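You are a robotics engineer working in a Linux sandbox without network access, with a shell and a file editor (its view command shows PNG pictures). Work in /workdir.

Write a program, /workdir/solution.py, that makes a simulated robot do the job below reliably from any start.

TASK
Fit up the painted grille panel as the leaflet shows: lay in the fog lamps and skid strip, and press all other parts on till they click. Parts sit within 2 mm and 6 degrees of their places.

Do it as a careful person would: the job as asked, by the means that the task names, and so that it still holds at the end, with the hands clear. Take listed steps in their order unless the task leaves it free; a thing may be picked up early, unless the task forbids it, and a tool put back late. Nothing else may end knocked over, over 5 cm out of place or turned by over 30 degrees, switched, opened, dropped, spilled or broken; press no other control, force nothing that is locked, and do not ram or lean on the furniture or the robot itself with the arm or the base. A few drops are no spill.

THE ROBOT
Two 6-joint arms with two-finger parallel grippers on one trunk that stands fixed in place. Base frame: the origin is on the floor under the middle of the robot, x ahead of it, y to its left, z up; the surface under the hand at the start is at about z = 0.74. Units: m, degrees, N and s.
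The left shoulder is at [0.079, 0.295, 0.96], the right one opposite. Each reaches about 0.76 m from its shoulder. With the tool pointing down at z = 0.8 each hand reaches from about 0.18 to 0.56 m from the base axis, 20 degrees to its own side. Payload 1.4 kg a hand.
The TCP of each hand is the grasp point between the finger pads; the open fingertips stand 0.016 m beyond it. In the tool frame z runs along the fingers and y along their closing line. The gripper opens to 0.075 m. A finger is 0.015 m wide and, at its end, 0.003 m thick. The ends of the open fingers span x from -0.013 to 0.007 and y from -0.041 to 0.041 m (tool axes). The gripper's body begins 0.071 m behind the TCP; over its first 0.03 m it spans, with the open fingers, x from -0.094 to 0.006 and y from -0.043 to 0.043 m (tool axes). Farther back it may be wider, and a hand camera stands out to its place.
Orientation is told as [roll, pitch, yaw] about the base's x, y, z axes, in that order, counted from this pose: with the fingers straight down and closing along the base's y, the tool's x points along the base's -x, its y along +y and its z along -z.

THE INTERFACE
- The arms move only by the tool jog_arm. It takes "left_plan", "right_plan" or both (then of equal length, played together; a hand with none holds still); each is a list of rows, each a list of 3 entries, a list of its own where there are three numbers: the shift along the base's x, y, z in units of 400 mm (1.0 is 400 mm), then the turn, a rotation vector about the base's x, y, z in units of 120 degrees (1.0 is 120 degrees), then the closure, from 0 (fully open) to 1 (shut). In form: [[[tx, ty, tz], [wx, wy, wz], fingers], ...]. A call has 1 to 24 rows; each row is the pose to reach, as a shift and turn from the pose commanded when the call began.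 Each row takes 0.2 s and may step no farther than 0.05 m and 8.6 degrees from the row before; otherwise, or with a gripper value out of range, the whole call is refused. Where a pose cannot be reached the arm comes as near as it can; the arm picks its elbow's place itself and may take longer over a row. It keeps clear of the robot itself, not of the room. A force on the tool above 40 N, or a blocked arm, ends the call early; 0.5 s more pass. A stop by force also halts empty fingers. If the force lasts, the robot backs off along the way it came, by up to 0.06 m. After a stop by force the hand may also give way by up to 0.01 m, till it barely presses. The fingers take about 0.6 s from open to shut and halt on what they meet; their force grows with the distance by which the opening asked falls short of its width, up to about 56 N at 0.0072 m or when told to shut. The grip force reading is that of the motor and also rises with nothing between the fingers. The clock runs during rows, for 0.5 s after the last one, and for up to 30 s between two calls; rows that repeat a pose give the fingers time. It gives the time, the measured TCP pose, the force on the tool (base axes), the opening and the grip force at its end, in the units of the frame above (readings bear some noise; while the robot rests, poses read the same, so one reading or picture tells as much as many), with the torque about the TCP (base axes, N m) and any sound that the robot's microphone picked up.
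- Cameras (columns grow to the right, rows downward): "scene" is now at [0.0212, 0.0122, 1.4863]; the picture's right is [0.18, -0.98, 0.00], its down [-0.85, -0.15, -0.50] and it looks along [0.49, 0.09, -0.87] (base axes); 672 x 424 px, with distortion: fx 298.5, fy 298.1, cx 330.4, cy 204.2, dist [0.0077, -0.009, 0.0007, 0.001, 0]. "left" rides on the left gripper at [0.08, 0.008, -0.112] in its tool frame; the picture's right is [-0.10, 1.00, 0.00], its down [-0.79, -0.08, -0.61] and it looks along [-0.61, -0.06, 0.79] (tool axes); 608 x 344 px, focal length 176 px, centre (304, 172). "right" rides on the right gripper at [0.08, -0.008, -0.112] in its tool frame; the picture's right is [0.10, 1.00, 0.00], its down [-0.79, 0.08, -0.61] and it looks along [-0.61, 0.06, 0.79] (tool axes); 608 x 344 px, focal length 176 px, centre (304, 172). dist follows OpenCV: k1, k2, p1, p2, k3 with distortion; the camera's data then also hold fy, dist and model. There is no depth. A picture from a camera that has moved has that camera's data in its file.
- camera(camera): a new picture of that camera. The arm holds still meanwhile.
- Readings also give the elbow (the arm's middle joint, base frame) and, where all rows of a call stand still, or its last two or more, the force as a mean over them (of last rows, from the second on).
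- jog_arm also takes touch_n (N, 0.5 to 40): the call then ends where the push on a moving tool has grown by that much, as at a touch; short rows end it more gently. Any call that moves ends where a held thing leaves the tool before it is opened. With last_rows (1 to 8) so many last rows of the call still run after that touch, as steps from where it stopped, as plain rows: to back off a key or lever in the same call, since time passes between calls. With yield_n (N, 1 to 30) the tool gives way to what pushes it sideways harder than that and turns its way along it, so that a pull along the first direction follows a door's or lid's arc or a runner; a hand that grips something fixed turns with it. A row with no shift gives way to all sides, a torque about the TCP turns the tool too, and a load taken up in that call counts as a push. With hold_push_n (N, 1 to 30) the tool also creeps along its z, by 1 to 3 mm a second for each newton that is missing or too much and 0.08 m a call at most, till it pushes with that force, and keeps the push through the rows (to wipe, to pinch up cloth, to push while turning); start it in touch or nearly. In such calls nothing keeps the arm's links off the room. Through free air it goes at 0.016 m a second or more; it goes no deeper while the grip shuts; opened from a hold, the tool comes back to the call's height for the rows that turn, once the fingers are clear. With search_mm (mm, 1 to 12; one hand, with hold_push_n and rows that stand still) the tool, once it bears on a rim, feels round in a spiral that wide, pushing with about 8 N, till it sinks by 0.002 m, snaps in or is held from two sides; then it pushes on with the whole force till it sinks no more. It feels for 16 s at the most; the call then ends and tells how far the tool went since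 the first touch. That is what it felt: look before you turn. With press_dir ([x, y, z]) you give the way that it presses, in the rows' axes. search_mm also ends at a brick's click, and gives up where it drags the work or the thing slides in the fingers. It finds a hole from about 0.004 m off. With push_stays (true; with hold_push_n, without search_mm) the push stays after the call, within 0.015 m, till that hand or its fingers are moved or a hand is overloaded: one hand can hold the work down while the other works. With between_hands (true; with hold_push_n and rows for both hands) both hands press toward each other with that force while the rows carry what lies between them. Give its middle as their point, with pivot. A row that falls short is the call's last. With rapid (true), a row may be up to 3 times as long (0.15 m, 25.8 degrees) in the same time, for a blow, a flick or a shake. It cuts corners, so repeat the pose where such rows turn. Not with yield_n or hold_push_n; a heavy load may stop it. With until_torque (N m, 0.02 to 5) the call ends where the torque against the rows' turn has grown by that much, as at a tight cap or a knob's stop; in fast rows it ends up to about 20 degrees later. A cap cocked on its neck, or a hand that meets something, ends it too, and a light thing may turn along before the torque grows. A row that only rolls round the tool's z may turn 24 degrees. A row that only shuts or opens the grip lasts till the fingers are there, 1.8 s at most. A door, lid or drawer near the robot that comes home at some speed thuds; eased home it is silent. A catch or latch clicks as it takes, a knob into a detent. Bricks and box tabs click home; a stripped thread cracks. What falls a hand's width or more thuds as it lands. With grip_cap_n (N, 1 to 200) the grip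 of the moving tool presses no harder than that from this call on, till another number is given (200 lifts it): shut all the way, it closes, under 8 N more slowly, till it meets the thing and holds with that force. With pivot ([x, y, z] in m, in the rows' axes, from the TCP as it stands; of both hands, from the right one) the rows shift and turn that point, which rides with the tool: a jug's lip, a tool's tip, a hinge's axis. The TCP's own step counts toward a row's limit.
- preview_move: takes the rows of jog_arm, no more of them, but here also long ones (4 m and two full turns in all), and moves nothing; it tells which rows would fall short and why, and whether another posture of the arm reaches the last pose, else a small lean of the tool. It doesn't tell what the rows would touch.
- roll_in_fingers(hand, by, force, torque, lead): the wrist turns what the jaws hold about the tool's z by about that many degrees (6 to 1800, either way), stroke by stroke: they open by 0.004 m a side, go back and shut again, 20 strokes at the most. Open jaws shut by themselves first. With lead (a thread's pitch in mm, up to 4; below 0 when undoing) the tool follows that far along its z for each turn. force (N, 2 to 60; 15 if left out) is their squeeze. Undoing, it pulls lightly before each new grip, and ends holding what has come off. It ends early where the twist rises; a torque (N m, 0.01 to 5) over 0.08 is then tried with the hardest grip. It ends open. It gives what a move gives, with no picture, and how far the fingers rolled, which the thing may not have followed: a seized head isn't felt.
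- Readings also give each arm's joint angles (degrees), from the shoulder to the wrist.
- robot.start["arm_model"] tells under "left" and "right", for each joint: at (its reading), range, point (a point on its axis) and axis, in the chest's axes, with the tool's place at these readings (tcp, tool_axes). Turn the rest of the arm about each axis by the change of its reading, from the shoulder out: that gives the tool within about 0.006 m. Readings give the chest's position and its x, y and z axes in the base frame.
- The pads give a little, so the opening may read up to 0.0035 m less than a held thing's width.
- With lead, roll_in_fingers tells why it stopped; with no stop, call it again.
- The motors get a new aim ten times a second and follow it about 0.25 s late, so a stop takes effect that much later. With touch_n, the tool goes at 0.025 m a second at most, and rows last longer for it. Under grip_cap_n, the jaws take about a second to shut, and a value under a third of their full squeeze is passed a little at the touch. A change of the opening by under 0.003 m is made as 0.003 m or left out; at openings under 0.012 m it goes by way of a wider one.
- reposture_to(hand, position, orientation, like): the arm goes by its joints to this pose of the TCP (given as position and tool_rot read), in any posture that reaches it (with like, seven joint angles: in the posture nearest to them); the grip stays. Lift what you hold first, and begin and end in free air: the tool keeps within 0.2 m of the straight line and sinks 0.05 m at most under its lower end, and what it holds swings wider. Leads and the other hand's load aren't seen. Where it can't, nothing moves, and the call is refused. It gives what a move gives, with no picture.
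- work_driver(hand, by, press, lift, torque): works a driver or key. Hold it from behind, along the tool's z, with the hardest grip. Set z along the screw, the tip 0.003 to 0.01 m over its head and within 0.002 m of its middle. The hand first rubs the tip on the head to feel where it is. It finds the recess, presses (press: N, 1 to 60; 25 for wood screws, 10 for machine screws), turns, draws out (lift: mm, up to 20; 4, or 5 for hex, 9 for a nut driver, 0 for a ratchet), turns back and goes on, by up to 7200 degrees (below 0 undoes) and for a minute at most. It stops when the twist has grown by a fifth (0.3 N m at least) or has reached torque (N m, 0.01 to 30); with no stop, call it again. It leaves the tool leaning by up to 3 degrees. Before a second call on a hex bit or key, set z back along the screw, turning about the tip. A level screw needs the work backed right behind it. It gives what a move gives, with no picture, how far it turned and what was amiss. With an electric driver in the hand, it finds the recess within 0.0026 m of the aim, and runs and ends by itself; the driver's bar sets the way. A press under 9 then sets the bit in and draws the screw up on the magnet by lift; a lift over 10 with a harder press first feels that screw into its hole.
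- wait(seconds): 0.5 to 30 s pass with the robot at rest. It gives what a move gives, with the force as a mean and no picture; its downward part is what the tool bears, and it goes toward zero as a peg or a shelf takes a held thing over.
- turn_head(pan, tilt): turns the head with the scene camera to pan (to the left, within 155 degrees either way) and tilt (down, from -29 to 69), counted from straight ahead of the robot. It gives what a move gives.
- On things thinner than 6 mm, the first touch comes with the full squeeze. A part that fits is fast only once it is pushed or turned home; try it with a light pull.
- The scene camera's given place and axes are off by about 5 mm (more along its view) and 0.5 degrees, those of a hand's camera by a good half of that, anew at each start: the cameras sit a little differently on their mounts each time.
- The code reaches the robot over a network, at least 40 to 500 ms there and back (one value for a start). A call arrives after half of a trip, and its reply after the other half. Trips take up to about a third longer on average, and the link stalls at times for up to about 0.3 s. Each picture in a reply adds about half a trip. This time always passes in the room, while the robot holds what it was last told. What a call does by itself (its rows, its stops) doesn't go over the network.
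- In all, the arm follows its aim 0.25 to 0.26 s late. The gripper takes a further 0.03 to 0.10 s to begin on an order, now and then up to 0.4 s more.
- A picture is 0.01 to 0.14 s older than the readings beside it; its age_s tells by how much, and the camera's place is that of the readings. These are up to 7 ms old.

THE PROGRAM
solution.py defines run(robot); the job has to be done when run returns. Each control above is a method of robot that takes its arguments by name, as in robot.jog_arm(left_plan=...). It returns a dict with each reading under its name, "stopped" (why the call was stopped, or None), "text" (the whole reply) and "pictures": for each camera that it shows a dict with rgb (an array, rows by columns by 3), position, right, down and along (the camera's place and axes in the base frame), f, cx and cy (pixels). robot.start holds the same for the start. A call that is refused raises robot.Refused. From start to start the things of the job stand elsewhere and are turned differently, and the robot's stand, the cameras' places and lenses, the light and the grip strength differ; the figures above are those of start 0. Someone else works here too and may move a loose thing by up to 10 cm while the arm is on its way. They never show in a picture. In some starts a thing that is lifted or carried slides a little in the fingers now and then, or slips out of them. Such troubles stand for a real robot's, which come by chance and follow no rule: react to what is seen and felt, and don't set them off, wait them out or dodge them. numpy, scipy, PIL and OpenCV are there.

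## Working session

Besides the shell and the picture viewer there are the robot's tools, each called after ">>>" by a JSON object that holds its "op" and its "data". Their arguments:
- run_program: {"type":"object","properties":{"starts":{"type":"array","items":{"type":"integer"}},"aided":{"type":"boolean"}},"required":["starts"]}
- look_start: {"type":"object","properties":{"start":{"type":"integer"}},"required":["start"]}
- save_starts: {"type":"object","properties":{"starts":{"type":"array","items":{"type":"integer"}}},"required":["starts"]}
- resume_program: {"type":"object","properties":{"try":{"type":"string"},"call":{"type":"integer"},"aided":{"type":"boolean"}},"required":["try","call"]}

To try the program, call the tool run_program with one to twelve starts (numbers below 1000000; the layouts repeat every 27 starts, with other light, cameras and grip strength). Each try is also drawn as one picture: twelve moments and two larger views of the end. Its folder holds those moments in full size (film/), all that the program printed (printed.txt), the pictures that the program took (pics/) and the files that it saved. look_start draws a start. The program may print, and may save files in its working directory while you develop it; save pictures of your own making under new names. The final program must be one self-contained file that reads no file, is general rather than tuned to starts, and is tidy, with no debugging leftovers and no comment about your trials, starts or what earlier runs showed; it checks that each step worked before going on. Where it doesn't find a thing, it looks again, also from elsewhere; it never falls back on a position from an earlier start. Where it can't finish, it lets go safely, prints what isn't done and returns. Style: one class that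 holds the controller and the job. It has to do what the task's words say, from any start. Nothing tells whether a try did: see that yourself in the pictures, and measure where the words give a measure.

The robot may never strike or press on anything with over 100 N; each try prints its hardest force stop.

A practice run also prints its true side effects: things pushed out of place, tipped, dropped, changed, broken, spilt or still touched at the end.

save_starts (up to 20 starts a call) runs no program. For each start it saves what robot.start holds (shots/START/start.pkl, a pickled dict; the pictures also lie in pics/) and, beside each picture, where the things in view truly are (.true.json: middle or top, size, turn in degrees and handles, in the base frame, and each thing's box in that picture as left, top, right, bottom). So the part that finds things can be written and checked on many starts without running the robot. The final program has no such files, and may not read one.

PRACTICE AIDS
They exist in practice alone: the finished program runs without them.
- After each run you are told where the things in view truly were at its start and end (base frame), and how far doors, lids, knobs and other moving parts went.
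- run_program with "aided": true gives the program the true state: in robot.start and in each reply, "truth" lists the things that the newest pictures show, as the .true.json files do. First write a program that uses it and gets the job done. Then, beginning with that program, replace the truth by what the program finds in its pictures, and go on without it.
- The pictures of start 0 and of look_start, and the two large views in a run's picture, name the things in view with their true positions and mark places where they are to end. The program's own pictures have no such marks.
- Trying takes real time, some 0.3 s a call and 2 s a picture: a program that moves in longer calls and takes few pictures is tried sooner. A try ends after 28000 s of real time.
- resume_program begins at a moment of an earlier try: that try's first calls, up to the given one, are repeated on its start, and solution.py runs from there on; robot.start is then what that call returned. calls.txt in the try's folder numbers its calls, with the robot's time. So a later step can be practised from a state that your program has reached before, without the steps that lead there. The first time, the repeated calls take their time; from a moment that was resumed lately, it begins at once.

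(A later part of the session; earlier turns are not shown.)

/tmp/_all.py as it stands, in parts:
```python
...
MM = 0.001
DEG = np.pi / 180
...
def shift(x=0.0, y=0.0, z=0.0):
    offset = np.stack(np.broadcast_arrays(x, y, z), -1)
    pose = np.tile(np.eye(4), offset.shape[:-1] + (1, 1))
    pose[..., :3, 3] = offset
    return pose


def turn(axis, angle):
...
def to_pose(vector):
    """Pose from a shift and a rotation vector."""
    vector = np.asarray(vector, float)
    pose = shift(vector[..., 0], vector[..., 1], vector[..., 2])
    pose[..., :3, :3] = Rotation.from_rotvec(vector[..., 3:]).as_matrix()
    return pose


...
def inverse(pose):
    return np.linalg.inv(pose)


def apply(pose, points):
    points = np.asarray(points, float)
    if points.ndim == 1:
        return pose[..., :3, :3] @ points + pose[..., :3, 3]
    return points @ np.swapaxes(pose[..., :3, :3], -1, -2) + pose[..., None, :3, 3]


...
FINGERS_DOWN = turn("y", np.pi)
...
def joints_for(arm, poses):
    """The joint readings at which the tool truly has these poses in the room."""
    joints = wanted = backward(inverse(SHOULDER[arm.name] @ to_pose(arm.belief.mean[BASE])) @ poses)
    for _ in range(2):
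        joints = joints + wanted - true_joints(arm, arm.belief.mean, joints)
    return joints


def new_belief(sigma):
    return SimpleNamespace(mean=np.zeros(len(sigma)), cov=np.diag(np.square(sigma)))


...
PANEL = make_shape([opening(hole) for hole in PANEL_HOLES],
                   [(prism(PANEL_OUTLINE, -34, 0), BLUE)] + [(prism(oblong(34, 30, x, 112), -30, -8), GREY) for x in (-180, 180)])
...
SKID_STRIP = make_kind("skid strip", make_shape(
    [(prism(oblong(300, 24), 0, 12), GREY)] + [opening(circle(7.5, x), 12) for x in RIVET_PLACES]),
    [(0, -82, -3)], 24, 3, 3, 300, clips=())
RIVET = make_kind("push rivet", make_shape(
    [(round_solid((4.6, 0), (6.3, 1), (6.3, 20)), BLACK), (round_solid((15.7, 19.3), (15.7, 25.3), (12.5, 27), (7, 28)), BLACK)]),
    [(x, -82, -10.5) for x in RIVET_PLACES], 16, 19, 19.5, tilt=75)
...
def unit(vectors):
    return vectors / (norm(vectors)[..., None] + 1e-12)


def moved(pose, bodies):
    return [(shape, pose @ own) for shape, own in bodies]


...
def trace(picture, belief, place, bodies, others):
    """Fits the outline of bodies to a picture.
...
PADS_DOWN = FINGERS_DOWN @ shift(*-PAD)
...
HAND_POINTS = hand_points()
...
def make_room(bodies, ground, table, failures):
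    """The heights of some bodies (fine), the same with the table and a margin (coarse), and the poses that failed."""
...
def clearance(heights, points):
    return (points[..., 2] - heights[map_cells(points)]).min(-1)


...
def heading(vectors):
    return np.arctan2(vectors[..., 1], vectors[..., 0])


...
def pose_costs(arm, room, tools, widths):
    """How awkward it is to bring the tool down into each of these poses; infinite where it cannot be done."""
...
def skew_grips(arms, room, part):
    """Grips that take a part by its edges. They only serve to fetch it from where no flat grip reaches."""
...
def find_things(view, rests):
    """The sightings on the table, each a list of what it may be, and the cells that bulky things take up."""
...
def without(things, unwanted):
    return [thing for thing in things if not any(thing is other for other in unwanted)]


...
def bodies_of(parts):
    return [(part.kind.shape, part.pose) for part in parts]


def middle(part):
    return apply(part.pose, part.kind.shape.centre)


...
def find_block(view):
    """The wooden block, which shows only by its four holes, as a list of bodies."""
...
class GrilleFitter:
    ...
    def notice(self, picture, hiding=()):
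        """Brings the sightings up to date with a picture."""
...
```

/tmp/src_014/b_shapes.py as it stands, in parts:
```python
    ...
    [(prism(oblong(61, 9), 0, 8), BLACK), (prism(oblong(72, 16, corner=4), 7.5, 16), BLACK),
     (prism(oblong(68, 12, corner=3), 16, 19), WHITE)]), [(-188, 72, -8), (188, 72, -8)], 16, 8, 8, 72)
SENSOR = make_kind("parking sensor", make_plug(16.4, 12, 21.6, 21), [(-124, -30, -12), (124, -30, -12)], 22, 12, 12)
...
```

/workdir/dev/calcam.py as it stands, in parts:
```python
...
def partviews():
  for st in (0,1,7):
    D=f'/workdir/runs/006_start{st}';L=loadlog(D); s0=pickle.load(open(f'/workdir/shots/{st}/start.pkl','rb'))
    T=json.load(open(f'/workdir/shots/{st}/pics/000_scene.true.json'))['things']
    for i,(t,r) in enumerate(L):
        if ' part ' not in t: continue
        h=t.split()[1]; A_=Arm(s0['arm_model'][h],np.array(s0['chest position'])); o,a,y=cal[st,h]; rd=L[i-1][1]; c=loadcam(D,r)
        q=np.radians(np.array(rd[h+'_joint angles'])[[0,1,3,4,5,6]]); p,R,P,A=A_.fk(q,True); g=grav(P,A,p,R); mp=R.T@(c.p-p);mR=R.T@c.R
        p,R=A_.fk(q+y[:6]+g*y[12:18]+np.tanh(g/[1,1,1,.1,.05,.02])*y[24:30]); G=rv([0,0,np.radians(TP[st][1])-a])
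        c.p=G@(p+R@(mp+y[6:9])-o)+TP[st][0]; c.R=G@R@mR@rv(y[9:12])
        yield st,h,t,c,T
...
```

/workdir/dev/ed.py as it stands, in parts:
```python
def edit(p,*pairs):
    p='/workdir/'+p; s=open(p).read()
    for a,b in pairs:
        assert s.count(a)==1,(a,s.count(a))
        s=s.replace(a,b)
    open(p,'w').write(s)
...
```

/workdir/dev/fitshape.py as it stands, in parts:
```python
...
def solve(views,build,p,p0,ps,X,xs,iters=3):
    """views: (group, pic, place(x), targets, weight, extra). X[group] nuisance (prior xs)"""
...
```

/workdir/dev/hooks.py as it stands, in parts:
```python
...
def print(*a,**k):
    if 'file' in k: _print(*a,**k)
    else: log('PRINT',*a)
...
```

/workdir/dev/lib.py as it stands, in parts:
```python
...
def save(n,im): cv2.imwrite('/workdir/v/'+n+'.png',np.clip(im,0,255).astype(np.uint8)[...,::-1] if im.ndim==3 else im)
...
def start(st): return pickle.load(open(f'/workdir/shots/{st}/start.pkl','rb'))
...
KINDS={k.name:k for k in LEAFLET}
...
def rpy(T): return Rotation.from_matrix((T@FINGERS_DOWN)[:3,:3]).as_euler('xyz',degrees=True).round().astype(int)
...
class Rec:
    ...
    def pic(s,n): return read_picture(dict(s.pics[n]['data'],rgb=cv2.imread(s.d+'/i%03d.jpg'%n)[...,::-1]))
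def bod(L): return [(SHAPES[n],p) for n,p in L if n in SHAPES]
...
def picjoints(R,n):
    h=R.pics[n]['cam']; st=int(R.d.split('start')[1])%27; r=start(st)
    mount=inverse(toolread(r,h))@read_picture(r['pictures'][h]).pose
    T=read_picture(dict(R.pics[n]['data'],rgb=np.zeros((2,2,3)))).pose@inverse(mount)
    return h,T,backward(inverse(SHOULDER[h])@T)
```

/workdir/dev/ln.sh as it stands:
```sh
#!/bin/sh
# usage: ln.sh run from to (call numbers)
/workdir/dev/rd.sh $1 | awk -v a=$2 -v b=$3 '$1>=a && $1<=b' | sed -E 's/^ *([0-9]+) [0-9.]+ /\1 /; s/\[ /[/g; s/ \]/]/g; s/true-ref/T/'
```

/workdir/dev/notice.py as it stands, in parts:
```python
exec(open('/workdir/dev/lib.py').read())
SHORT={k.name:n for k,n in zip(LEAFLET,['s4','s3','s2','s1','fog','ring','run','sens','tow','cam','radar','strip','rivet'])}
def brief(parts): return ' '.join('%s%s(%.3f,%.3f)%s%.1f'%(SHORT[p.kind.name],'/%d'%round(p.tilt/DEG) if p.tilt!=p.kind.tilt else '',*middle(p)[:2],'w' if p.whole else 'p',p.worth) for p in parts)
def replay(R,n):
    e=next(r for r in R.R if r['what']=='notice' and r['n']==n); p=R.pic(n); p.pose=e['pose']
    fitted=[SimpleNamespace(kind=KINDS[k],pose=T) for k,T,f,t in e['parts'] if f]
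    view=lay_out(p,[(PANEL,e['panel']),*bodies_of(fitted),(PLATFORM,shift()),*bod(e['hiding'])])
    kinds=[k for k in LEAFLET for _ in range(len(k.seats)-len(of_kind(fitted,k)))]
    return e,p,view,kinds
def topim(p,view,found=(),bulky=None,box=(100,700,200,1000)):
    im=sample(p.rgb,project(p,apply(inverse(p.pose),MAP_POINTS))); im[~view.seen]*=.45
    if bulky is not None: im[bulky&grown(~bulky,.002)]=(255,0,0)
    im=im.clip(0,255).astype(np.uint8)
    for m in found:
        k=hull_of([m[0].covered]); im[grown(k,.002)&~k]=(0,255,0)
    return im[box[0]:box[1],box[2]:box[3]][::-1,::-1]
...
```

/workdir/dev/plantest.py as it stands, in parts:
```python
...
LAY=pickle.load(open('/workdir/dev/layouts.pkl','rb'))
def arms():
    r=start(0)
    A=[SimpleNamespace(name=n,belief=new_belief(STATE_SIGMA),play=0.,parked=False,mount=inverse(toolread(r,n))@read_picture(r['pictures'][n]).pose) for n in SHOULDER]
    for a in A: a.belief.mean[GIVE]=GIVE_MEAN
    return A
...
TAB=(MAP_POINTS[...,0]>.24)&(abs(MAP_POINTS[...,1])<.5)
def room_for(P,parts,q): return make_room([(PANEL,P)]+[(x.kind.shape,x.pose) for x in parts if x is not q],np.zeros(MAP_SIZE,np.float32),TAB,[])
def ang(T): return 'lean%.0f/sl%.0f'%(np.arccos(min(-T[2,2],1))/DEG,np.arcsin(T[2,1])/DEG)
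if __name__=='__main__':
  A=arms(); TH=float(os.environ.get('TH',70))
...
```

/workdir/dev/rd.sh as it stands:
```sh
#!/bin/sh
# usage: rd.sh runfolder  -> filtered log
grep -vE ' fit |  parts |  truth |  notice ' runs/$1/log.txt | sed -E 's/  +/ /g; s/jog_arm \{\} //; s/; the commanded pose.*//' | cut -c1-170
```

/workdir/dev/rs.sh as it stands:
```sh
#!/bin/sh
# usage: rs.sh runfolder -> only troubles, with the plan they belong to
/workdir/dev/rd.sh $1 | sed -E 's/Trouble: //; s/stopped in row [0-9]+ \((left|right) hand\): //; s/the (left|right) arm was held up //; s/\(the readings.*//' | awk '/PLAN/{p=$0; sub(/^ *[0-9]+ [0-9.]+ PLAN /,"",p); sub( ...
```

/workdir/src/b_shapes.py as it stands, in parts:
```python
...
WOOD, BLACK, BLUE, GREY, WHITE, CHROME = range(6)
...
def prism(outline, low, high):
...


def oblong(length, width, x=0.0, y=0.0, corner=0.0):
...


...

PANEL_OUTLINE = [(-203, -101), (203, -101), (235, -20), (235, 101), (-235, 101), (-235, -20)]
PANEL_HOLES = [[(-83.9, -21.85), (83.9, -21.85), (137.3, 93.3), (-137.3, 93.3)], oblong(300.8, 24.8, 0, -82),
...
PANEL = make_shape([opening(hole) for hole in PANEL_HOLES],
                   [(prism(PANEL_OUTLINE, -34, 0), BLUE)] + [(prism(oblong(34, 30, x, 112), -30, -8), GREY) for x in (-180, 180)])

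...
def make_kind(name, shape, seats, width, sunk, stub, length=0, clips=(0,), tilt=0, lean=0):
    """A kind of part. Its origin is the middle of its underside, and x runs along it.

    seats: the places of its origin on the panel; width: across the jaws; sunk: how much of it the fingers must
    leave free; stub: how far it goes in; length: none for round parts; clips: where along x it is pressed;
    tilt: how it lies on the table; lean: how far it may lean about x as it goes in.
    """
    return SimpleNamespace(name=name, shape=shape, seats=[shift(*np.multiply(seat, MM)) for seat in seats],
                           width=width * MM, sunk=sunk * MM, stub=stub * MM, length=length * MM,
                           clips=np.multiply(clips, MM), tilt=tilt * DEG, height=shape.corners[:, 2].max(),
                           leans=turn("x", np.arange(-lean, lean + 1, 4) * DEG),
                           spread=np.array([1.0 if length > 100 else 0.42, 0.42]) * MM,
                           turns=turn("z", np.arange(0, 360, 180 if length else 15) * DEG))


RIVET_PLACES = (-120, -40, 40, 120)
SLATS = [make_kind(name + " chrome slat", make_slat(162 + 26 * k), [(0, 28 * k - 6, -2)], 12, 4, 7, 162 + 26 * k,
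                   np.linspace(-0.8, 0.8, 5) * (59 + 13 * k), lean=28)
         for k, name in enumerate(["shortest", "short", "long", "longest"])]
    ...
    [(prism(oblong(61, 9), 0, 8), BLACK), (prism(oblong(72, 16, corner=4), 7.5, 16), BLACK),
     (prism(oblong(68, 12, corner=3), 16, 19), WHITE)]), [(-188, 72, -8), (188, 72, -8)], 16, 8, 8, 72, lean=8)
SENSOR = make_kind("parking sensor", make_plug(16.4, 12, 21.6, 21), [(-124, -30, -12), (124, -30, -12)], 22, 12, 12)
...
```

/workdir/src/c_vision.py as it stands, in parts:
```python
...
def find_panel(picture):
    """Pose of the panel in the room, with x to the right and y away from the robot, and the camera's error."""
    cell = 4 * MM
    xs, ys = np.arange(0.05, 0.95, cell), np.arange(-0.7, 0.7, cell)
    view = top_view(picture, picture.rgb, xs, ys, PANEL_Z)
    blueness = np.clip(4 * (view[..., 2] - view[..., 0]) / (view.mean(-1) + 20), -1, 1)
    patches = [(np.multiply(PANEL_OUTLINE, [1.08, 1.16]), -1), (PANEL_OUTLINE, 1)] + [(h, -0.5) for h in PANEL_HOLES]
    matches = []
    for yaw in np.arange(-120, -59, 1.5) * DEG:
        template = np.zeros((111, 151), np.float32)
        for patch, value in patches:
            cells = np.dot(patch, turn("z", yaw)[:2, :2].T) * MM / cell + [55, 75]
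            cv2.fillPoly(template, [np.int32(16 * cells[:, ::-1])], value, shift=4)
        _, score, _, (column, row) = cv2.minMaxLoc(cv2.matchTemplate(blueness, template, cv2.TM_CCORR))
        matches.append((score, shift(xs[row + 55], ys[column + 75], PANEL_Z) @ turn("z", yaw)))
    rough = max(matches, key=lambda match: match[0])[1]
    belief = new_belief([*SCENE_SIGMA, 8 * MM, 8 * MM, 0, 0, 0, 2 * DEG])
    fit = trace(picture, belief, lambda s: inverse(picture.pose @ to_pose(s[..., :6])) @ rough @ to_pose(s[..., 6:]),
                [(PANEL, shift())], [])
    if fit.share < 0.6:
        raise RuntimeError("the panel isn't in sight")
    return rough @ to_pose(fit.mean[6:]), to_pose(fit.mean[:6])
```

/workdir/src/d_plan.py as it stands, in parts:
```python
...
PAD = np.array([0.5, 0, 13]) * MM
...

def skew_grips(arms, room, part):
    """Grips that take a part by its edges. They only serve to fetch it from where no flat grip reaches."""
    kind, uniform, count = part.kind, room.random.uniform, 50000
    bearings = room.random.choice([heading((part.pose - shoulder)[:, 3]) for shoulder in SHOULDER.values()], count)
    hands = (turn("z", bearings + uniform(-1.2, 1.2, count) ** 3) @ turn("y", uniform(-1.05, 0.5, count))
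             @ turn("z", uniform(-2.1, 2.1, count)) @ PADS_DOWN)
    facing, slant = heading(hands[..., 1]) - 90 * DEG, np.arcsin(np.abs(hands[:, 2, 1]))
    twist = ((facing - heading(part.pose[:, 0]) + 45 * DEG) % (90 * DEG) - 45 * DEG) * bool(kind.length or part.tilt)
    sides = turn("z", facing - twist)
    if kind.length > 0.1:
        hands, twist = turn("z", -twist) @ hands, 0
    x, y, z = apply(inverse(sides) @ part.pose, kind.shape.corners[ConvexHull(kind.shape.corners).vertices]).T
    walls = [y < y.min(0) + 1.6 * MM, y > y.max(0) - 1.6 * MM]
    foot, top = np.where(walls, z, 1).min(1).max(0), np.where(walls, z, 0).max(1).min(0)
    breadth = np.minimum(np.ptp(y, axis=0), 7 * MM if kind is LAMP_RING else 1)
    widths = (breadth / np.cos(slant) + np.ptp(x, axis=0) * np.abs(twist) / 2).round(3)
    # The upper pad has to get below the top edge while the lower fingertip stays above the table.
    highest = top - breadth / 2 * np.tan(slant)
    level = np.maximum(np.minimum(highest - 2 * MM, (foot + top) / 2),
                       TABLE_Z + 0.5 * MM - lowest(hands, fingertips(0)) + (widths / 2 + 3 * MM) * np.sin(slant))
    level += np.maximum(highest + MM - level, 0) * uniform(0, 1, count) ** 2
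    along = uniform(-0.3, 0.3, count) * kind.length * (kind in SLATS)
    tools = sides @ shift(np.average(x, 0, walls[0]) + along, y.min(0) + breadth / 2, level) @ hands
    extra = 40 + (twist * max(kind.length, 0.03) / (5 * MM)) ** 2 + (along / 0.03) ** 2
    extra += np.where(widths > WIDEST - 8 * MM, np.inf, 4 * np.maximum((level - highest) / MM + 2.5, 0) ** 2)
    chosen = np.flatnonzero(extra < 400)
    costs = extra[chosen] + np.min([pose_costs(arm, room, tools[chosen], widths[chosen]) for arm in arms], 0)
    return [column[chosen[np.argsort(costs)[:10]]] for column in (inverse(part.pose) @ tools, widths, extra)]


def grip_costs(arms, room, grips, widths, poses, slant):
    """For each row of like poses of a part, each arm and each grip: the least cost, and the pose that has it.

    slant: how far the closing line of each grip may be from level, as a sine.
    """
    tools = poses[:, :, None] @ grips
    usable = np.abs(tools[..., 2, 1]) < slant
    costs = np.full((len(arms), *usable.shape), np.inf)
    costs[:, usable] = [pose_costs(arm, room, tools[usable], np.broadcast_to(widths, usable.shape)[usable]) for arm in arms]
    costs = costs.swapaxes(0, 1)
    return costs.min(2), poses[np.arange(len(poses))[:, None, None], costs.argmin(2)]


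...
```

View /workdir/v/a.png

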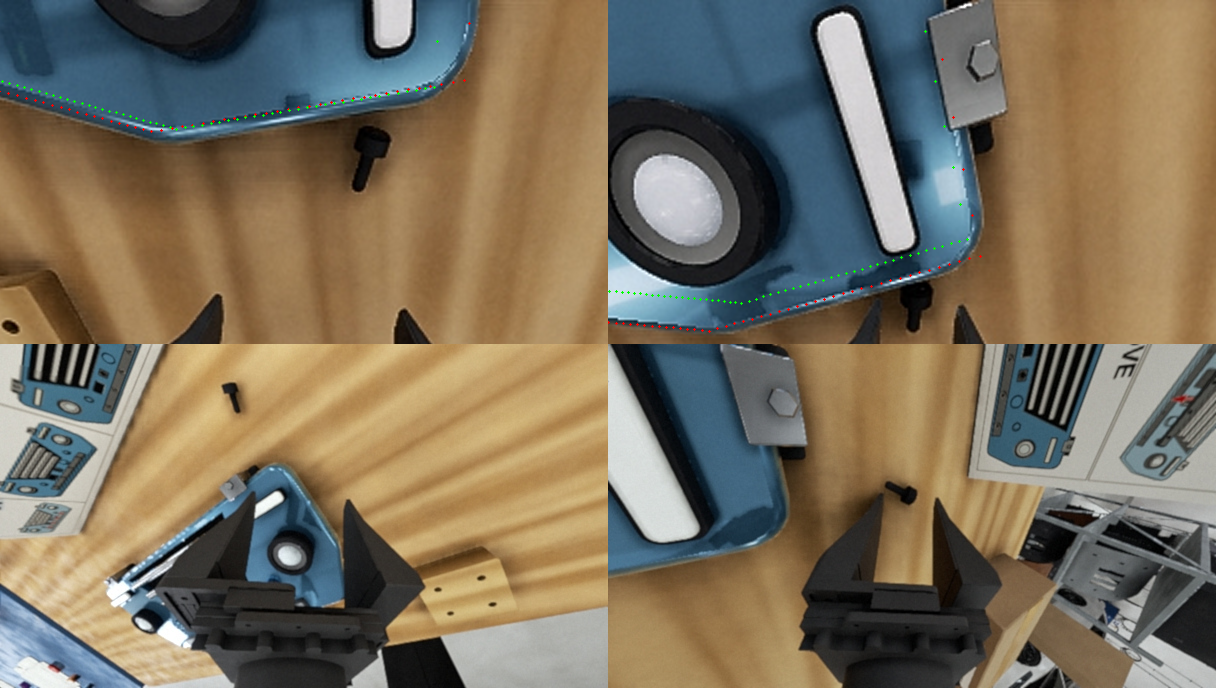

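```bash
cd /workdir && cat > /tmp/t.py <<'E'
exec(open('/workdir/dev/lib.py').read())
def ray(r,n,px):
    R=Rec(r); p=R.pic(n); f=[f for f in R.fits if f['n']==n and f['name']=='panel'][0]; C=inverse(f['T']@f['bodies'][0][1])
    return C[:3,3],unit(C[:3,:3]@np.r_[(np.array(px)-p.middle)/p.focal,1])
def tri(*rays):
    A=sum(np.eye(3)-np.outer(d,d) for o,d in rays); return np.linalg.solve(A,sum((np.eye(3)-np.outer(d,d))@o for o,d in rays))*1e3
def at(r,z): o,d=r; return (o+d*(z*MM-o[2])/d[2])*1e3
g=lambda x,y:((x-608+300)/2,y/2)
for name,a,b in(('near inner',g(951,128),(749-608,440-344)),('near outer',g(1007,117),(806-608,446-344)),('bolt',g(985,58),(784-608,401-344))):
    A,B=ray('017_start21',193,a),ray('017_start11',226,b); print(name,tri(A,B),at(A,3),at(B,3))
print('bolt3',tri(ray('017_start21',193,g(985,58)),ray('017_start11',224,(231,489-344))))
print(at(ray('017_start21',193,g(930,13)),3),at(ray('017_start21',193,g(990,150)),-25))
import __main__
src=open('/workdir/dev/plantest.py').read(); exec(src[src.index('def arms'):src.index('if __name__')])
R=Rec('017_start11'); e=[r for r in R.R if r['what']=='notice' and r['n']==224][0]
parts=[SimpleNamespace(kind=KINDS[k],pose=T,tilt=t,f=f) for k,T,f,t in e['parts']]; q=[p for p in parts if not p.f][0]
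print(middle(q),heading(q.pose[:,2])/DEG); A=arms(); room=room_for(e['panel'],parts,q)
for dx in(0,-.012):
    A[1].belief.mean[6]=dx
    G,W,X=skew_grips(A,room,q); C=pose_costs(A[1],room,q.pose@G,W)
    for g_,w,x,c in list(zip(G,W,X,C))[:3]: print(rpy(q.pose@g_),w,round(x),round(c),joints_for(A[1],q.pose@g_)/DEG)
E
OMP_NUM_THREADS=1 python3 /tmp/t.py; grep 'notice #22[2-9]' runs/017_start11/log.txt | cut -c1-200; grep 'PLAN cam' runs/017_start11/log.txt | cut -c1-140
```

```text
near inner [188.92  98.97   4.14] [189.31  99.32   3.  ] [188.6   98.58   3.  ]
near outer [190.58 117.57   2.88] [191.23 117.98   3.  ] [189.91 117.14   3.  ]
bolt [174.61 112.26   9.16] [173.91 113.7    3.  ] [174.03 112.1    3.  ]
bolt3 [175.29 109.82   8.22]
[159.08  99.8    3.  ] [200.18 116.45 -25.  ]
[ 0.7  -0.05  0.75] -30.6735380958643
 827 1521.0   notice #224 rivet(0.70,-0.05)w1.3 | extra 
 847 1564.2   notice #227  | extra 
 852 1579.7   notice #228  | extra 
 460  843.7 PLAN cam right cost 156 at [687.1  -8.6] [  0 -54  40] -> [  0 -54  95] w26 STOP [352.9 291.9] #126 true-ref [-2.5  1.   0. ] ya
 480  891.9 PLAN cam left cost 32 at [357.6 298.7] [ 0 38 99] -> [  0 -52  -1] w26 seat #129 true-ref [-1.5  2.   0. ] yaw -172 tilt 90Traceback (most recent call last):
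  File "/tmp/t.py", line 21, in <module>
    for g_,w,x,c in list(zip(G,W,X,C))[:3]: print(rpy(q.pose@g_),w,round(x),round(c),joints_for(A[1],q.pose@g_)/DEG)
                                                                            ~~~~~^^^
OverflowError: cannot convert float infinity to integer
```

```bash
cd /workdir && cat > /tmp/t.py <<'E'
exec(open('/workdir/dev/lib.py').read())
src=open('/workdir/dev/plantest.py').read(); exec(src[src.index('def arms'):src.index('if __name__')])
R=Rec('017_start11'); e=[r for r in R.R if r['what']=='notice' and r['n']==224][0]
parts=[SimpleNamespace(kind=KINDS[k],pose=T,tilt=t,f=f) for k,T,f,t in e['parts']]; q=[p for p in parts if not p.f][0]
A=arms(); room=room_for(e['panel'],parts,q); print(middle(q)*1e3)
for yaw in(5,21,40):
  for pitch in(-44,-48,-52,-56):
    T=shift(*middle(q)[:2],.748)@turn('z',yaw*DEG)@turn('y',pitch*DEG)@PADS_DOWN
    print(yaw,pitch,[round(joints_for(A[1],shift(z=r)@T)[2]/DEG) for r in(-.012,0,.04)],'%.0f %.0f'%(clearance(room.coarse,apply(T,HAND_POINTS))/MM,pose_costs(A[1],room,T[None],.03)[0]))
for roll in(20,35,50):
  for pitch in(-48,-52,-56,-60):
    T=shift(*middle(q)[:2],.748)@turn('z',21*DEG)@turn('y',pitch*DEG)@turn('z',-roll*DEG)@PADS_DOWN
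    print('roll',roll,pitch,round(joints_for(A[1],T)[2]/DEG),'%.0f'%(clearance(room.coarse,apply(T,HAND_POINTS))/MM),ang(T),round(heading(T[:,1])/DEG-90))
for n in (127,128,226): print(picjoints(R,n)[2]/DEG)
m=start(0)['arm_model']['right']; print([j['range'] for j in m['joints']] if 'joints' in m else m)
E
OMP_NUM_THREADS=1 python3 /tmp/t.py | cut -c1-400
```

```text
[697.5  -49.5  746.43]
5 -44 [13, 13, 13] -19 inf
5 -48 [26, 26, 24] -30 inf
5 -52 [42, 42, 42] -42 inf
5 -56 [51, 51, 52] -54 inf
21 -44 [13, 13, 13] 30 inf
21 -48 [35, 36, 35] 20 33
21 -52 [47, 48, 48] 9 35
21 -56 [55, 56, 57] -3 inf
40 -44 [13, 13, 13] 30 inf
40 -48 [21, 22, 19] 20 inf
40 -52 [40, 41, 40] 9 39
40 -56 [49, 50, 51] -3 inf
roll 20 -48 38 -6 lean48/sl15 7
roll 20 -52 49 -16 lean52/sl16 8
roll 20 -56 57 -27 lean56/sl16 9
roll 20 -60 63 -38 lean60/sl17 11
roll 35 -48 41 -13 lean48/sl25 -4
roll 35 -52 51 -22 lean52/sl27 -2
roll 35 -56 58 -31 lean56/sl28 0
roll 35 -60 64 -42 lean60/sl30 2
roll 50 -48 45 -12 lean48/sl35 -18
roll 50 -52 54 -23 lean52/sl37 -15
roll 50 -56 60 -36 lean56/sl39 -13
roll 50 -60 65 -46 lean60/sl42 -10
[23.64 75.52 41.29  6.11 11.52  7.78]
[60.11 74.05 44.17  8.34 27.47 20.4 ]
[  17.5    81.84   29.54   31.71    2.75 -107.8 ]
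{'at': [-20.73, 5.93, 0.0, 100.87, 72.87, 90.69, -20.57], 'range': [[-148.0, 173.0], [-88.0, 118.0], [0.0, 0.0], [2.0, 175.0], [-88.0, 88.0], [2.0, 178.0], [-118.0, 118.0]], 'point': [[0.06, -0.3, -0.0409], [0.0787, -0.3071, 0.0], [0.0787, -0.3071, 0.0], [0.1042, -0.3167, 0.2626], [0.3398, -0.4059, 0.2492], [0.3771, -0.42, 0.1754], [0.3402, -0.4065, 0.1399]], 'axis': [[0.0, 0.0, 1.0], [0.3539, 0.9
```

```bash
cd /workdir && cat > /tmp/t.py <<'E'
__name__='x'; exec(open('/workdir/dev/notice.py').read())
src=open('/workdir/dev/plantest.py').read(); exec(src[src.index('def arms'):src.index('if __name__')])
R=Rec('017_start11'); e,p,view,kinds=replay(R,151); found,bulky=find_things(view,[(k,k.tilt) for k in (SKID_STRIP,RIVET)]); B=find_block(view)
print(brief([m[0] for m in found]),B[0][1][:2,3])
e=[r for r in R.R if r['what']=='notice' and r['n']==224][0]
parts=[SimpleNamespace(kind=KINDS[k],pose=T,tilt=t,f=f) for k,T,f,t in e['parts']]; q=[p for p in parts if not p.f][0]
A=arms(); room=make_room([(PANEL,e['panel'])]+B+bodies_of(without(parts,[q])),np.float32(.99*bulky),TAB,[])
for dx in(0,-.012):
    A[1].belief.mean[6]=dx
    G,W,X=skew_grips(A[1:],room,q); C=pose_costs(A[1],room,q.pose@G,W)
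    for g_,w,x,c in list(zip(G,W,X,C))[:3]: print(rpy(q.pose@g_),w,'%.0f %.0f'%(x,c),joints_for(A[1],q.pose@g_)/DEG)
save('a',topim(p,view,found,bulky)[::2,::2])
E
OMP_NUM_THREADS=1 python3 /tmp/t.py | cut -c1-400
```

```text
rivet(0.864,0.707)p0.6 rivet(0.701,-0.049)w1.2 strip(0.575,-0.198)w1.1 rivet(0.499,-0.263)w0.8 rivet(0.344,-0.068)w1.2 rivet(0.273,0.840)p0.7 rivet(0.261,-0.153)w1.0 [ 0.36 -0.15]
[ 13  -4 -81] 0.021 44 inf [ 18.92  85.75  13.51  67.35  -6.09 -98.96]
[ -4  22 -41] 0.021 45 inf [ 14.18  88.67  13.55  93.21  15.45 -51.9 ]
[ -7 -12 -15] 0.027 62 inf [ 22.05  85.48  13.53  74.06 -12.9  -37.07]
[ -7 -14 151] 0.033 209 inf [ 19.95  85.46  13.53  83.73  15.13 130.47]
[  2  -1 153] 0.033 69 inf [ 24.08  85.98  13.53  81.42  -0.69 128.51]
[  0 -18 -22] 0.026 57 inf [ 21.16  85.27  13.52  66.9  -11.76 -42.01]
```

View /workdir/v/a.png

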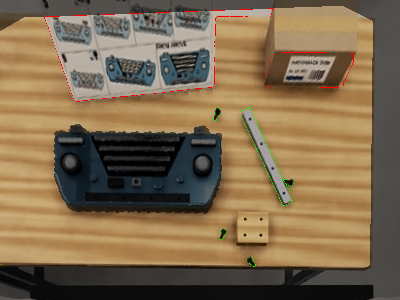

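```bash
cd /workdir && cat >> /tmp/t.py <<'E'
import inspect
A[1].belief.mean[6]=0
s=open('/workdir/src/d_plan.py').read(); s=s[s.index('def skew_grips'):s.index('def grip_costs')].replace("    chosen = np.flatnonzero(extra < 400)","    return locals()\n    chosen = 0")
exec(s); L=skew_grips(A,room,q); T=L['tools']; E=Rotation.from_matrix((T@FINGERS_DOWN)[:,:3,:3]).as_euler('xyz',degrees=True)
k=np.flatnonzero((abs(E[:,0])<9)&(abs(E[:,1]+50)<3)&(abs(E[:,2]-30)<15)); print(len(k))
for i in k[:8]: print(E[i].round(),apply(T[i],PAD)*1e3,'w %.3f x %.0f'%(L['widths'][i],L['extra'][i]),'top %.1f lev %.1f'%(L['top'][i]*1e3,L['level'][i]*1e3),pose_costs(A[1],room,T[i:i+1],L['widths'][i]))
E
OMP_NUM_THREADS=1 python3 /tmp/t.py | tail -9| cut -c1-200
```

```text
rivet(0.864,0.707)p0.6 rivet(0.701,-0.049)w1.2 strip(0.575,-0.198)w1.1 rivet(0.499,-0.263)w0.8 rivet(0.344,-0.068)w1.2 rivet(0.273,0.840)p0.7 rivet(0.261,-0.153)w1.0 [ 0.36 -0.15]
[ 13  -4 -81] 0.021 44 inf [ 18.92  85.75  13.51  67.35  -6.09 -98.96]
[ -4  22 -41] 0.021 45 inf [ 14.18  88.67  13.55  93.21  15.45 -51.9 ]
[ -7 -12 -15] 0.027 62 inf [ 22.05  85.48  13.53  74.06 -12.9  -37.07]
[ -7 -14 151] 0.033 209 inf [ 19.95  85.46  13.53  83.73  15.13 130.47]
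[  2  -1 153] 0.033 69 inf [ 24.08  85.98  13.53  81.42  -0.69 128.51]
[  0 -18 -22] 0.026 57 inf [ 21.16  85.27  13.52  66.9  -11.76 -42.01]
0
```

```bash
cd /workdir && cp -r src src_017 && cat dev/ed.py && cat > /tmp/e.py <<'E'
exec(open('/workdir/dev/ed.py').read())
edit('src/b_shapes.py',
("PANEL_OUTLINE = [(-203, -101), (203, -101), (235, -20), (235, 101), (-235, 101), (-235, -20)]",
 "PANEL_OUTLINE = [(-206, -105), (206, -105), (240, -20), (240, 97), (232, 105), (-232, 105), (-240, 97), (-240, -20)]"),
("""[(prism(PANEL_OUTLINE, -34, 0), BLUE)] + [(prism(oblong(34, 30, x, 112), -30, -8), GREY) for x in (-180, 180)])""",
 """[(prism(PANEL_OUTLINE, -34, 0), BLUE)] + [(prism(oblong(length, width, x, 110), -34, top), GREY)
                    for x in (-175, 175) for length, width, top in ((50, 20, -22), (32, 20, 3), (10, 10, 9))])"""),
("""12, 4, 7, 162 + 26 * k,
                   np.linspace(-0.8, 0.8, 5) * (59 + 13 * k), lean=28)""","""12, 4, 7, 162 + 26 * k,
                   clips=(-30, 0, 30), lean=28)"""),
("""                           spread=np.array([1.0 if length > 100 else 0.42, 0.42]) * MM,
""",""),
("16, 8, 8, 72, lean=8)","16, 8, 8, 72)"))
edit('src/c_vision.py',("np.multiply(PANEL_OUTLINE, [1.08, 1.16])","np.multiply(PANEL_OUTLINE, [1.06, 1.12])"))
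edit('src/d_plan.py',
("* kind.length * (kind in SLATS)","* kind.length * (kind.length > 0.1)"),
("y.min(0) + breadth / 2, level) @ hands","y.min(0) + breadth / 2, level) @ inverse(sides) @ hands"))
E
python3 /tmp/e.py && OMP_NUM_THREADS=1 TH=75 timeout 550 python3 dev/plantest.py 3 9 22 24 20 11 5 6 10 12 18 | cut -c1-120
```

```text
def edit(p,*pairs):
    p='/workdir/'+p; s=open(p).read()
    for a,b in pairs:
        assert s.count(a)==1,(a,s.count(a))
        s=s.replace(a,b)
    open(p,'w').write(s)
def swap(p,first,after,new):
    p='/workdir/'+p; s=open(p).read(); a=s.index(first); b=s.index(after,a+1) if after else len(s)
    open(p,'w').write(s[:a]+new+s[b:])
3 fog [0.71 0.08] cost 504 l w54 lean48/sl25 el36 -> lean48/sl25 [ 0.39 -0.08] 3.5s
3 run [0.65 0.29] cost 103 l w72 lean32/sl0 el57 -> lean32/sl0 [ 0.39 -0.03] 0.3s
3 sens [0.7 0. ] cost 622 l w28 lean46/sl43 el34 -> lean46/sl43 [0.4  0.07] 3.5s
9 ring [0.77 0.37] cost 189 l w7 lean54/sl6 el35 -> lean54/sl6 [0.44 0.33] 3.8s
9 run [0.42 0.49] cost 35 l w72 lean32/sl0 el121 -> lean32/sl-0 seat 0.0s
9 run [0.62 0.32] cost 76 l w16 lean24/sl0 el58 -> lean24/sl0 [0.41 0.15] 0.3s
9 radar [ 0.76 -0.22] cost 189 r w33 lean55/sl1 el36 -> lean55/sl1 [ 0.42 -0.06] 0.8s
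22 s3 [ 0.46 -0.07] cost 146 r w12 lean20/sl0 el90 -> lean25/sl16 seat 1.7s
22 fog [0.73 0.23] cost 86 l w48 lean48/sl0 el41 -> lean48/sl0 [ 0.42 -0.08] 2.3s
22 ring [0.76 0.12] cost 269 l w8 lean54/sl22 el32 -> lean54/sl22 [ 0.41 -0.13] 3.5s
22 run [0.47 0.26] cost 39 l w72 lean36/sl0 el98 -> lean36/sl-0 seat 0.0s
24 sens [ 0.74 -0.23] cost 90 r w22 lean52/sl0 el46 -> lean52/sl0 [ 0.38 -0.05] 1.9s
20 run [0.42 0.36] cost 30 l w72 lean24/sl0 el125 -> lean24/sl0 seat 0.0s
20 strip [ 0.62 -0.19] cost 92 r w24 lean15/sl-0 el37 -> lean15/sl-0 [ 0.35 -0.11] 0.6s
11 run [0.47 0.59] cost 29 l w72 lean20/sl0 el71 -> lean20/sl-0 seat 0.0s
11 run [0.53 0.49] cost 41 l w72 lean36/sl0 el102 -> lean36/sl-0 seat 0.0s
11 cam [ 0.69 -0.01] cost 209 r w27 lean54/sl1 el31 -> lean54/sl1 [0.3  0.13] 1.0s
5 run [0.38 0.43] cost 32 l w72 lean24/sl0 el130 -> lean24/sl0 seat 0.0s
5 tow [ 0.74 -0.28] cost 83 r w31 lean48/sl0 el38 -> lean48/sl0 [ 0.4  -0.14] 2.1s
5 cam [ 0.54 -0.27] cost 112 r w32 lean2/sl-0 el67 -> lean2/sl-0 [ 0.33 -0.18] 2.0s
6 sens [ 0.73 -0.28] cost 81 r w22 lean48/sl0 el43 -> lean48/sl0 [ 0.36 -0.07] 2.0s
6 cam [ 0.62 -0.19] cost 123 r w27 lean18/sl1 el40 -> lean18/sl1 [ 0.26 -0.12] 1.3s
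12 s4 [0.19 0.28] cost 172 l w11 lean18/sl-15 el135 -> lean18/sl-15 [0.59 0.12] 1.0s
12 s3 [0.18 0.02] cost 198 r w12 lean20/sl20 el97 -> lean20/sl20 [0.26 0.03] 1.4s
18 s2 [0.18 0.01] cost 168 l w11 lean21/sl-11 el62 -> lean21/sl-11 [0.56 0.19] 1.4s
18 cam [ 0.19 -0.15] cost 82 r w26 lean22/sl-0 el117 -> lean22/sl-0 [ 0.28 -0.18] 0.3s
```

```bash
cd /workdir && grep -h -A14 'PLAN run.*w7[0-9]' runs/01[57]_start*/log.txt | grep -E 'PLAN|picked|PRINT' | sed -E 's/  +/ /g' | cut -c1-120 | head -12; cat > /tmp/t.py <<'E'
exec(open('/workdir/dev/lib.py').read())
# offline check of a fit of laid-in parts against the panel
for st in (8,11,14,15,17,21,24,25):
    R=Rec('017_start%d'%st); out=[]
    F=[f for f in R.fits if f['name']=='panel' and f['bodies'][-1][0]=='skid strip' and f['length']>200]
    for f in F[:4]:
        p=R.pic(f['n']); B=bod(f['bodies']); O=bod(f['others'])
        b=new_belief(np.array([1,1,1,.3,.3,.3,3,2,1.5,3,.6,.6])*([MM]*3+[DEG]*3+[MM]*3+[DEG]*3))
        b=trace(p,b,lambda s:to_pose(s[...,:6])@f['T'],B[:-1],O+moved(f['T'],B[-1:]))
        g=trace(p,b,lambda s:to_pose(s[...,:6])@f['T']@B[-1][1]@to_pose(s[...,6:]),[(B[-1][0],shift())],O+moved(f['T'],B[:-1]))
        out.append('#%d %.2f/%d %s'%(f['n'],g.share,g.length,np.round(g.mean[6:]/([MM]*3+[DEG]*3),1)))
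    print(st,*out,sep='\n   ')
E
OMP_NUM_THREADS=1 timeout 500 python3 /tmp/t.py
```

```text
8
   #236 0.99/193 [-1.4 -0.3  0.9  0.6  0.4  0. ]
   #237 0.96/194 [-1.6 -0.4  0.9  0.4  0.4 -0. ]
   #238 0.93/200 [-1.  -0.5  1.   0.   0.4 -0. ]
11
   #178 0.95/120 [ 0.1 -0.2  0.3 -0.3  0.  -0. ]
   #179 0.95/108 [ 0.4 -0.2  0.2 -0.3 -0.1  0. ]
   #180 0.87/46 [-0.4  0.4 -0.4 -0.4 -0.1  0.1]
14
   #165 0.86/69 [-0.5  1.1  0.2  0.6  0.3  0.1]
   #169 0.99/194 [-0.5  0.5  0.1 -0.2  0.1  0. ]
   #170 0.95/205 [-0.5  0.5  0.3 -0.3  0.2  0. ]
   #171 0.93/211 [ 0.2 -0.2  0.3 -0.2  0.3  0.2]
15
   #156 1.00/201 [ 0.2 -0.1  0.6 -0.2  0.3 -0.2]
   #157 0.99/209 [ 0.3  0.1  0.3  0.3  0.3 -0.1]
   #158 0.94/214 [-0.2 -0.2  0.4  0.2  0.3  0.1]
17
   #163 0.99/204 [-0.3  0.5  0.  -0.4  0.2  0.1]
   #164 0.99/218 [-0.4  0.7 -0.7 -0.3  0.1  0.1]
   #165 0.97/215 [-0.5  0.9 -0.7  0.3  0.   0. ]
21
   #175 0.97/122 [ 0.1  0.2 -0.2 -0.   0.2  0.1]
   #176 0.98/202 [ 0.1  0.2 -0.4 -0.4  0.1  0.2]
   #177 0.91/198 [ 0.2 -0.1 -0.2 -0.2  0.2  0.1]
24
   #202 1.00/118 [-1.1  0.6 -0.2 -0.2 -0.1 -0.1]
   #203 1.00/106 [-1.1  0.7 -0.3 -0.7 -0.  -0.1]
   #204 0.94/96 [-1.   0.3 -0.6 -1.1 -0.2 -0.3]
25
   #197 0.86/115 [ 0.4 -0.2  0.1  0.1  0.1  0.1]
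   #198 0.87/119 [-0.  -0.1  0.2 -0.  -0.1  0.1]
   #199 0.84/113 [ 0.1  0.3  0.2 -0.2  0.2  0.1]
   #200 0.85/115 [ 0.1  0.3  0.1 -0.2  0.2  0.1]
```

```bash
cd /workdir && dev/rs.sh 017_start25 | sed -n 3,5p; n=$(grep -m1 -E 'jog_arm.*(force|push)' runs/017_start25/log.txt | awk '{print $1}'); dev/ln.sh 017_start25 $((n-14)) $((n+1)) | cut -c1-170; grep -E '#([2-9]|1[0-3]) fit' runs/017_start8/log.txt | sed -E 's/  +/ /g' | cut -d' ' -f4- | paste - - -
```

```text
 624 1163.2 (the held thing left the tool <picked #168> strip right cost 3 at [ 412.5 -612. ] [ 0 -4 -24] -> [ 0 -4 87] w24 seat #165
 686 1263.8 (the force on the tool passed its limit at 40 N  <sight #192> rivet right cost 14 at [ 406.2 -412.3] [ 0 -39 -12] -> [ 0 36 102] w16 seat #191 
 737 1342.0 the push rivet doesn't go in. <at #214> rivet right cost 14 at [ 566.2 -488.9] [ 0 -39 20] -> [ 0 36 102] w16 seat #193 
673 #188 at [-0.2 2.9 2.2 1.3 1.1 -0.] Fz 5 T [-2. 11.2 3.] yaw 88 tilt 1
675 #189 at [-0.7 -5.4 1.7 0.3 0.9 0.2] Fz 10 T [-11. 12.2 3.] yaw 88 tilt 0
677 #190 at [-0.3 -0.3 0.3 0.8 1.1 -0.3] Fz 4 T [-5. 11.2 2.] yaw 87 tilt 1
678 inserted strip
682 PLAN rivet right cost 14 at [406.2 -412.3] [0 -39 -12] -> [0 36 102] w16 seat #191 
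684 sight #192 [17. 0.7 21. -1.4 -0.2 -2.] 
686 F [-1.1, 0.7, 2.2] w 0.0324 stopped in row 5 (right hand): the force on the tool passed its limit at 40 N (the readings are from after the stop)
686 PRINT Trouble: the right arm was held up (stopped in row 5 (right hand): the force on the tool passed its limit at 40 N (the readings are from after the stop)
#2 fit f1 share 0.89 len 83 surprise 1.7	#3 fit f1 share 0.99 len 86 surprise 0.8	#4 fit panel share 1.00 len 465 surprise 1.7
#5 fit panel share 0.99 len 374 surprise 1.3	#6 fit panel share 1.00 len 525 surprise 0.8	#7 fit panel share 1.00 len 369 surprise 1.6
#8 fit f1 share 0.97 len 91 surprise 1.9	#9 fit f1 share 0.93 len 82 surprise 0.9	#10 fit panel share 0.99 len 409 surprise 2.6
#11 fit panel share 0.99 len 379 surprise 2.2	#12 fit panel share 0.98 len 578 surprise 2.3	#13 fit panel share 0.99 len 355 surprise 2.2
```

```bash
cd /workdir && cat > /tmp/t.py <<'E'
__name__='x'; exec(open('/workdir/dev/notice.py').read())
R=Rec('017_start25'); print(picjoints(R,192)[2]/DEG)
e,p,view,kinds=replay(R,1); B=find_block(view); print([b[1][:2,3] for b in B])
save('a',np.hstack([cv2.resize(topim(p,view),(459,344),interpolation=cv2.INTER_AREA),R.pic(192).rgb]))
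E
OMP_NUM_THREADS=1 python3 /tmp/t.py; tail -5 runs/017_start25/printed.txt | cut -c1-300
```

```text
[-23.46  14.03 148.65 -22.66   7.1   10.15]
[array([ 0.3 , -0.47])]
```

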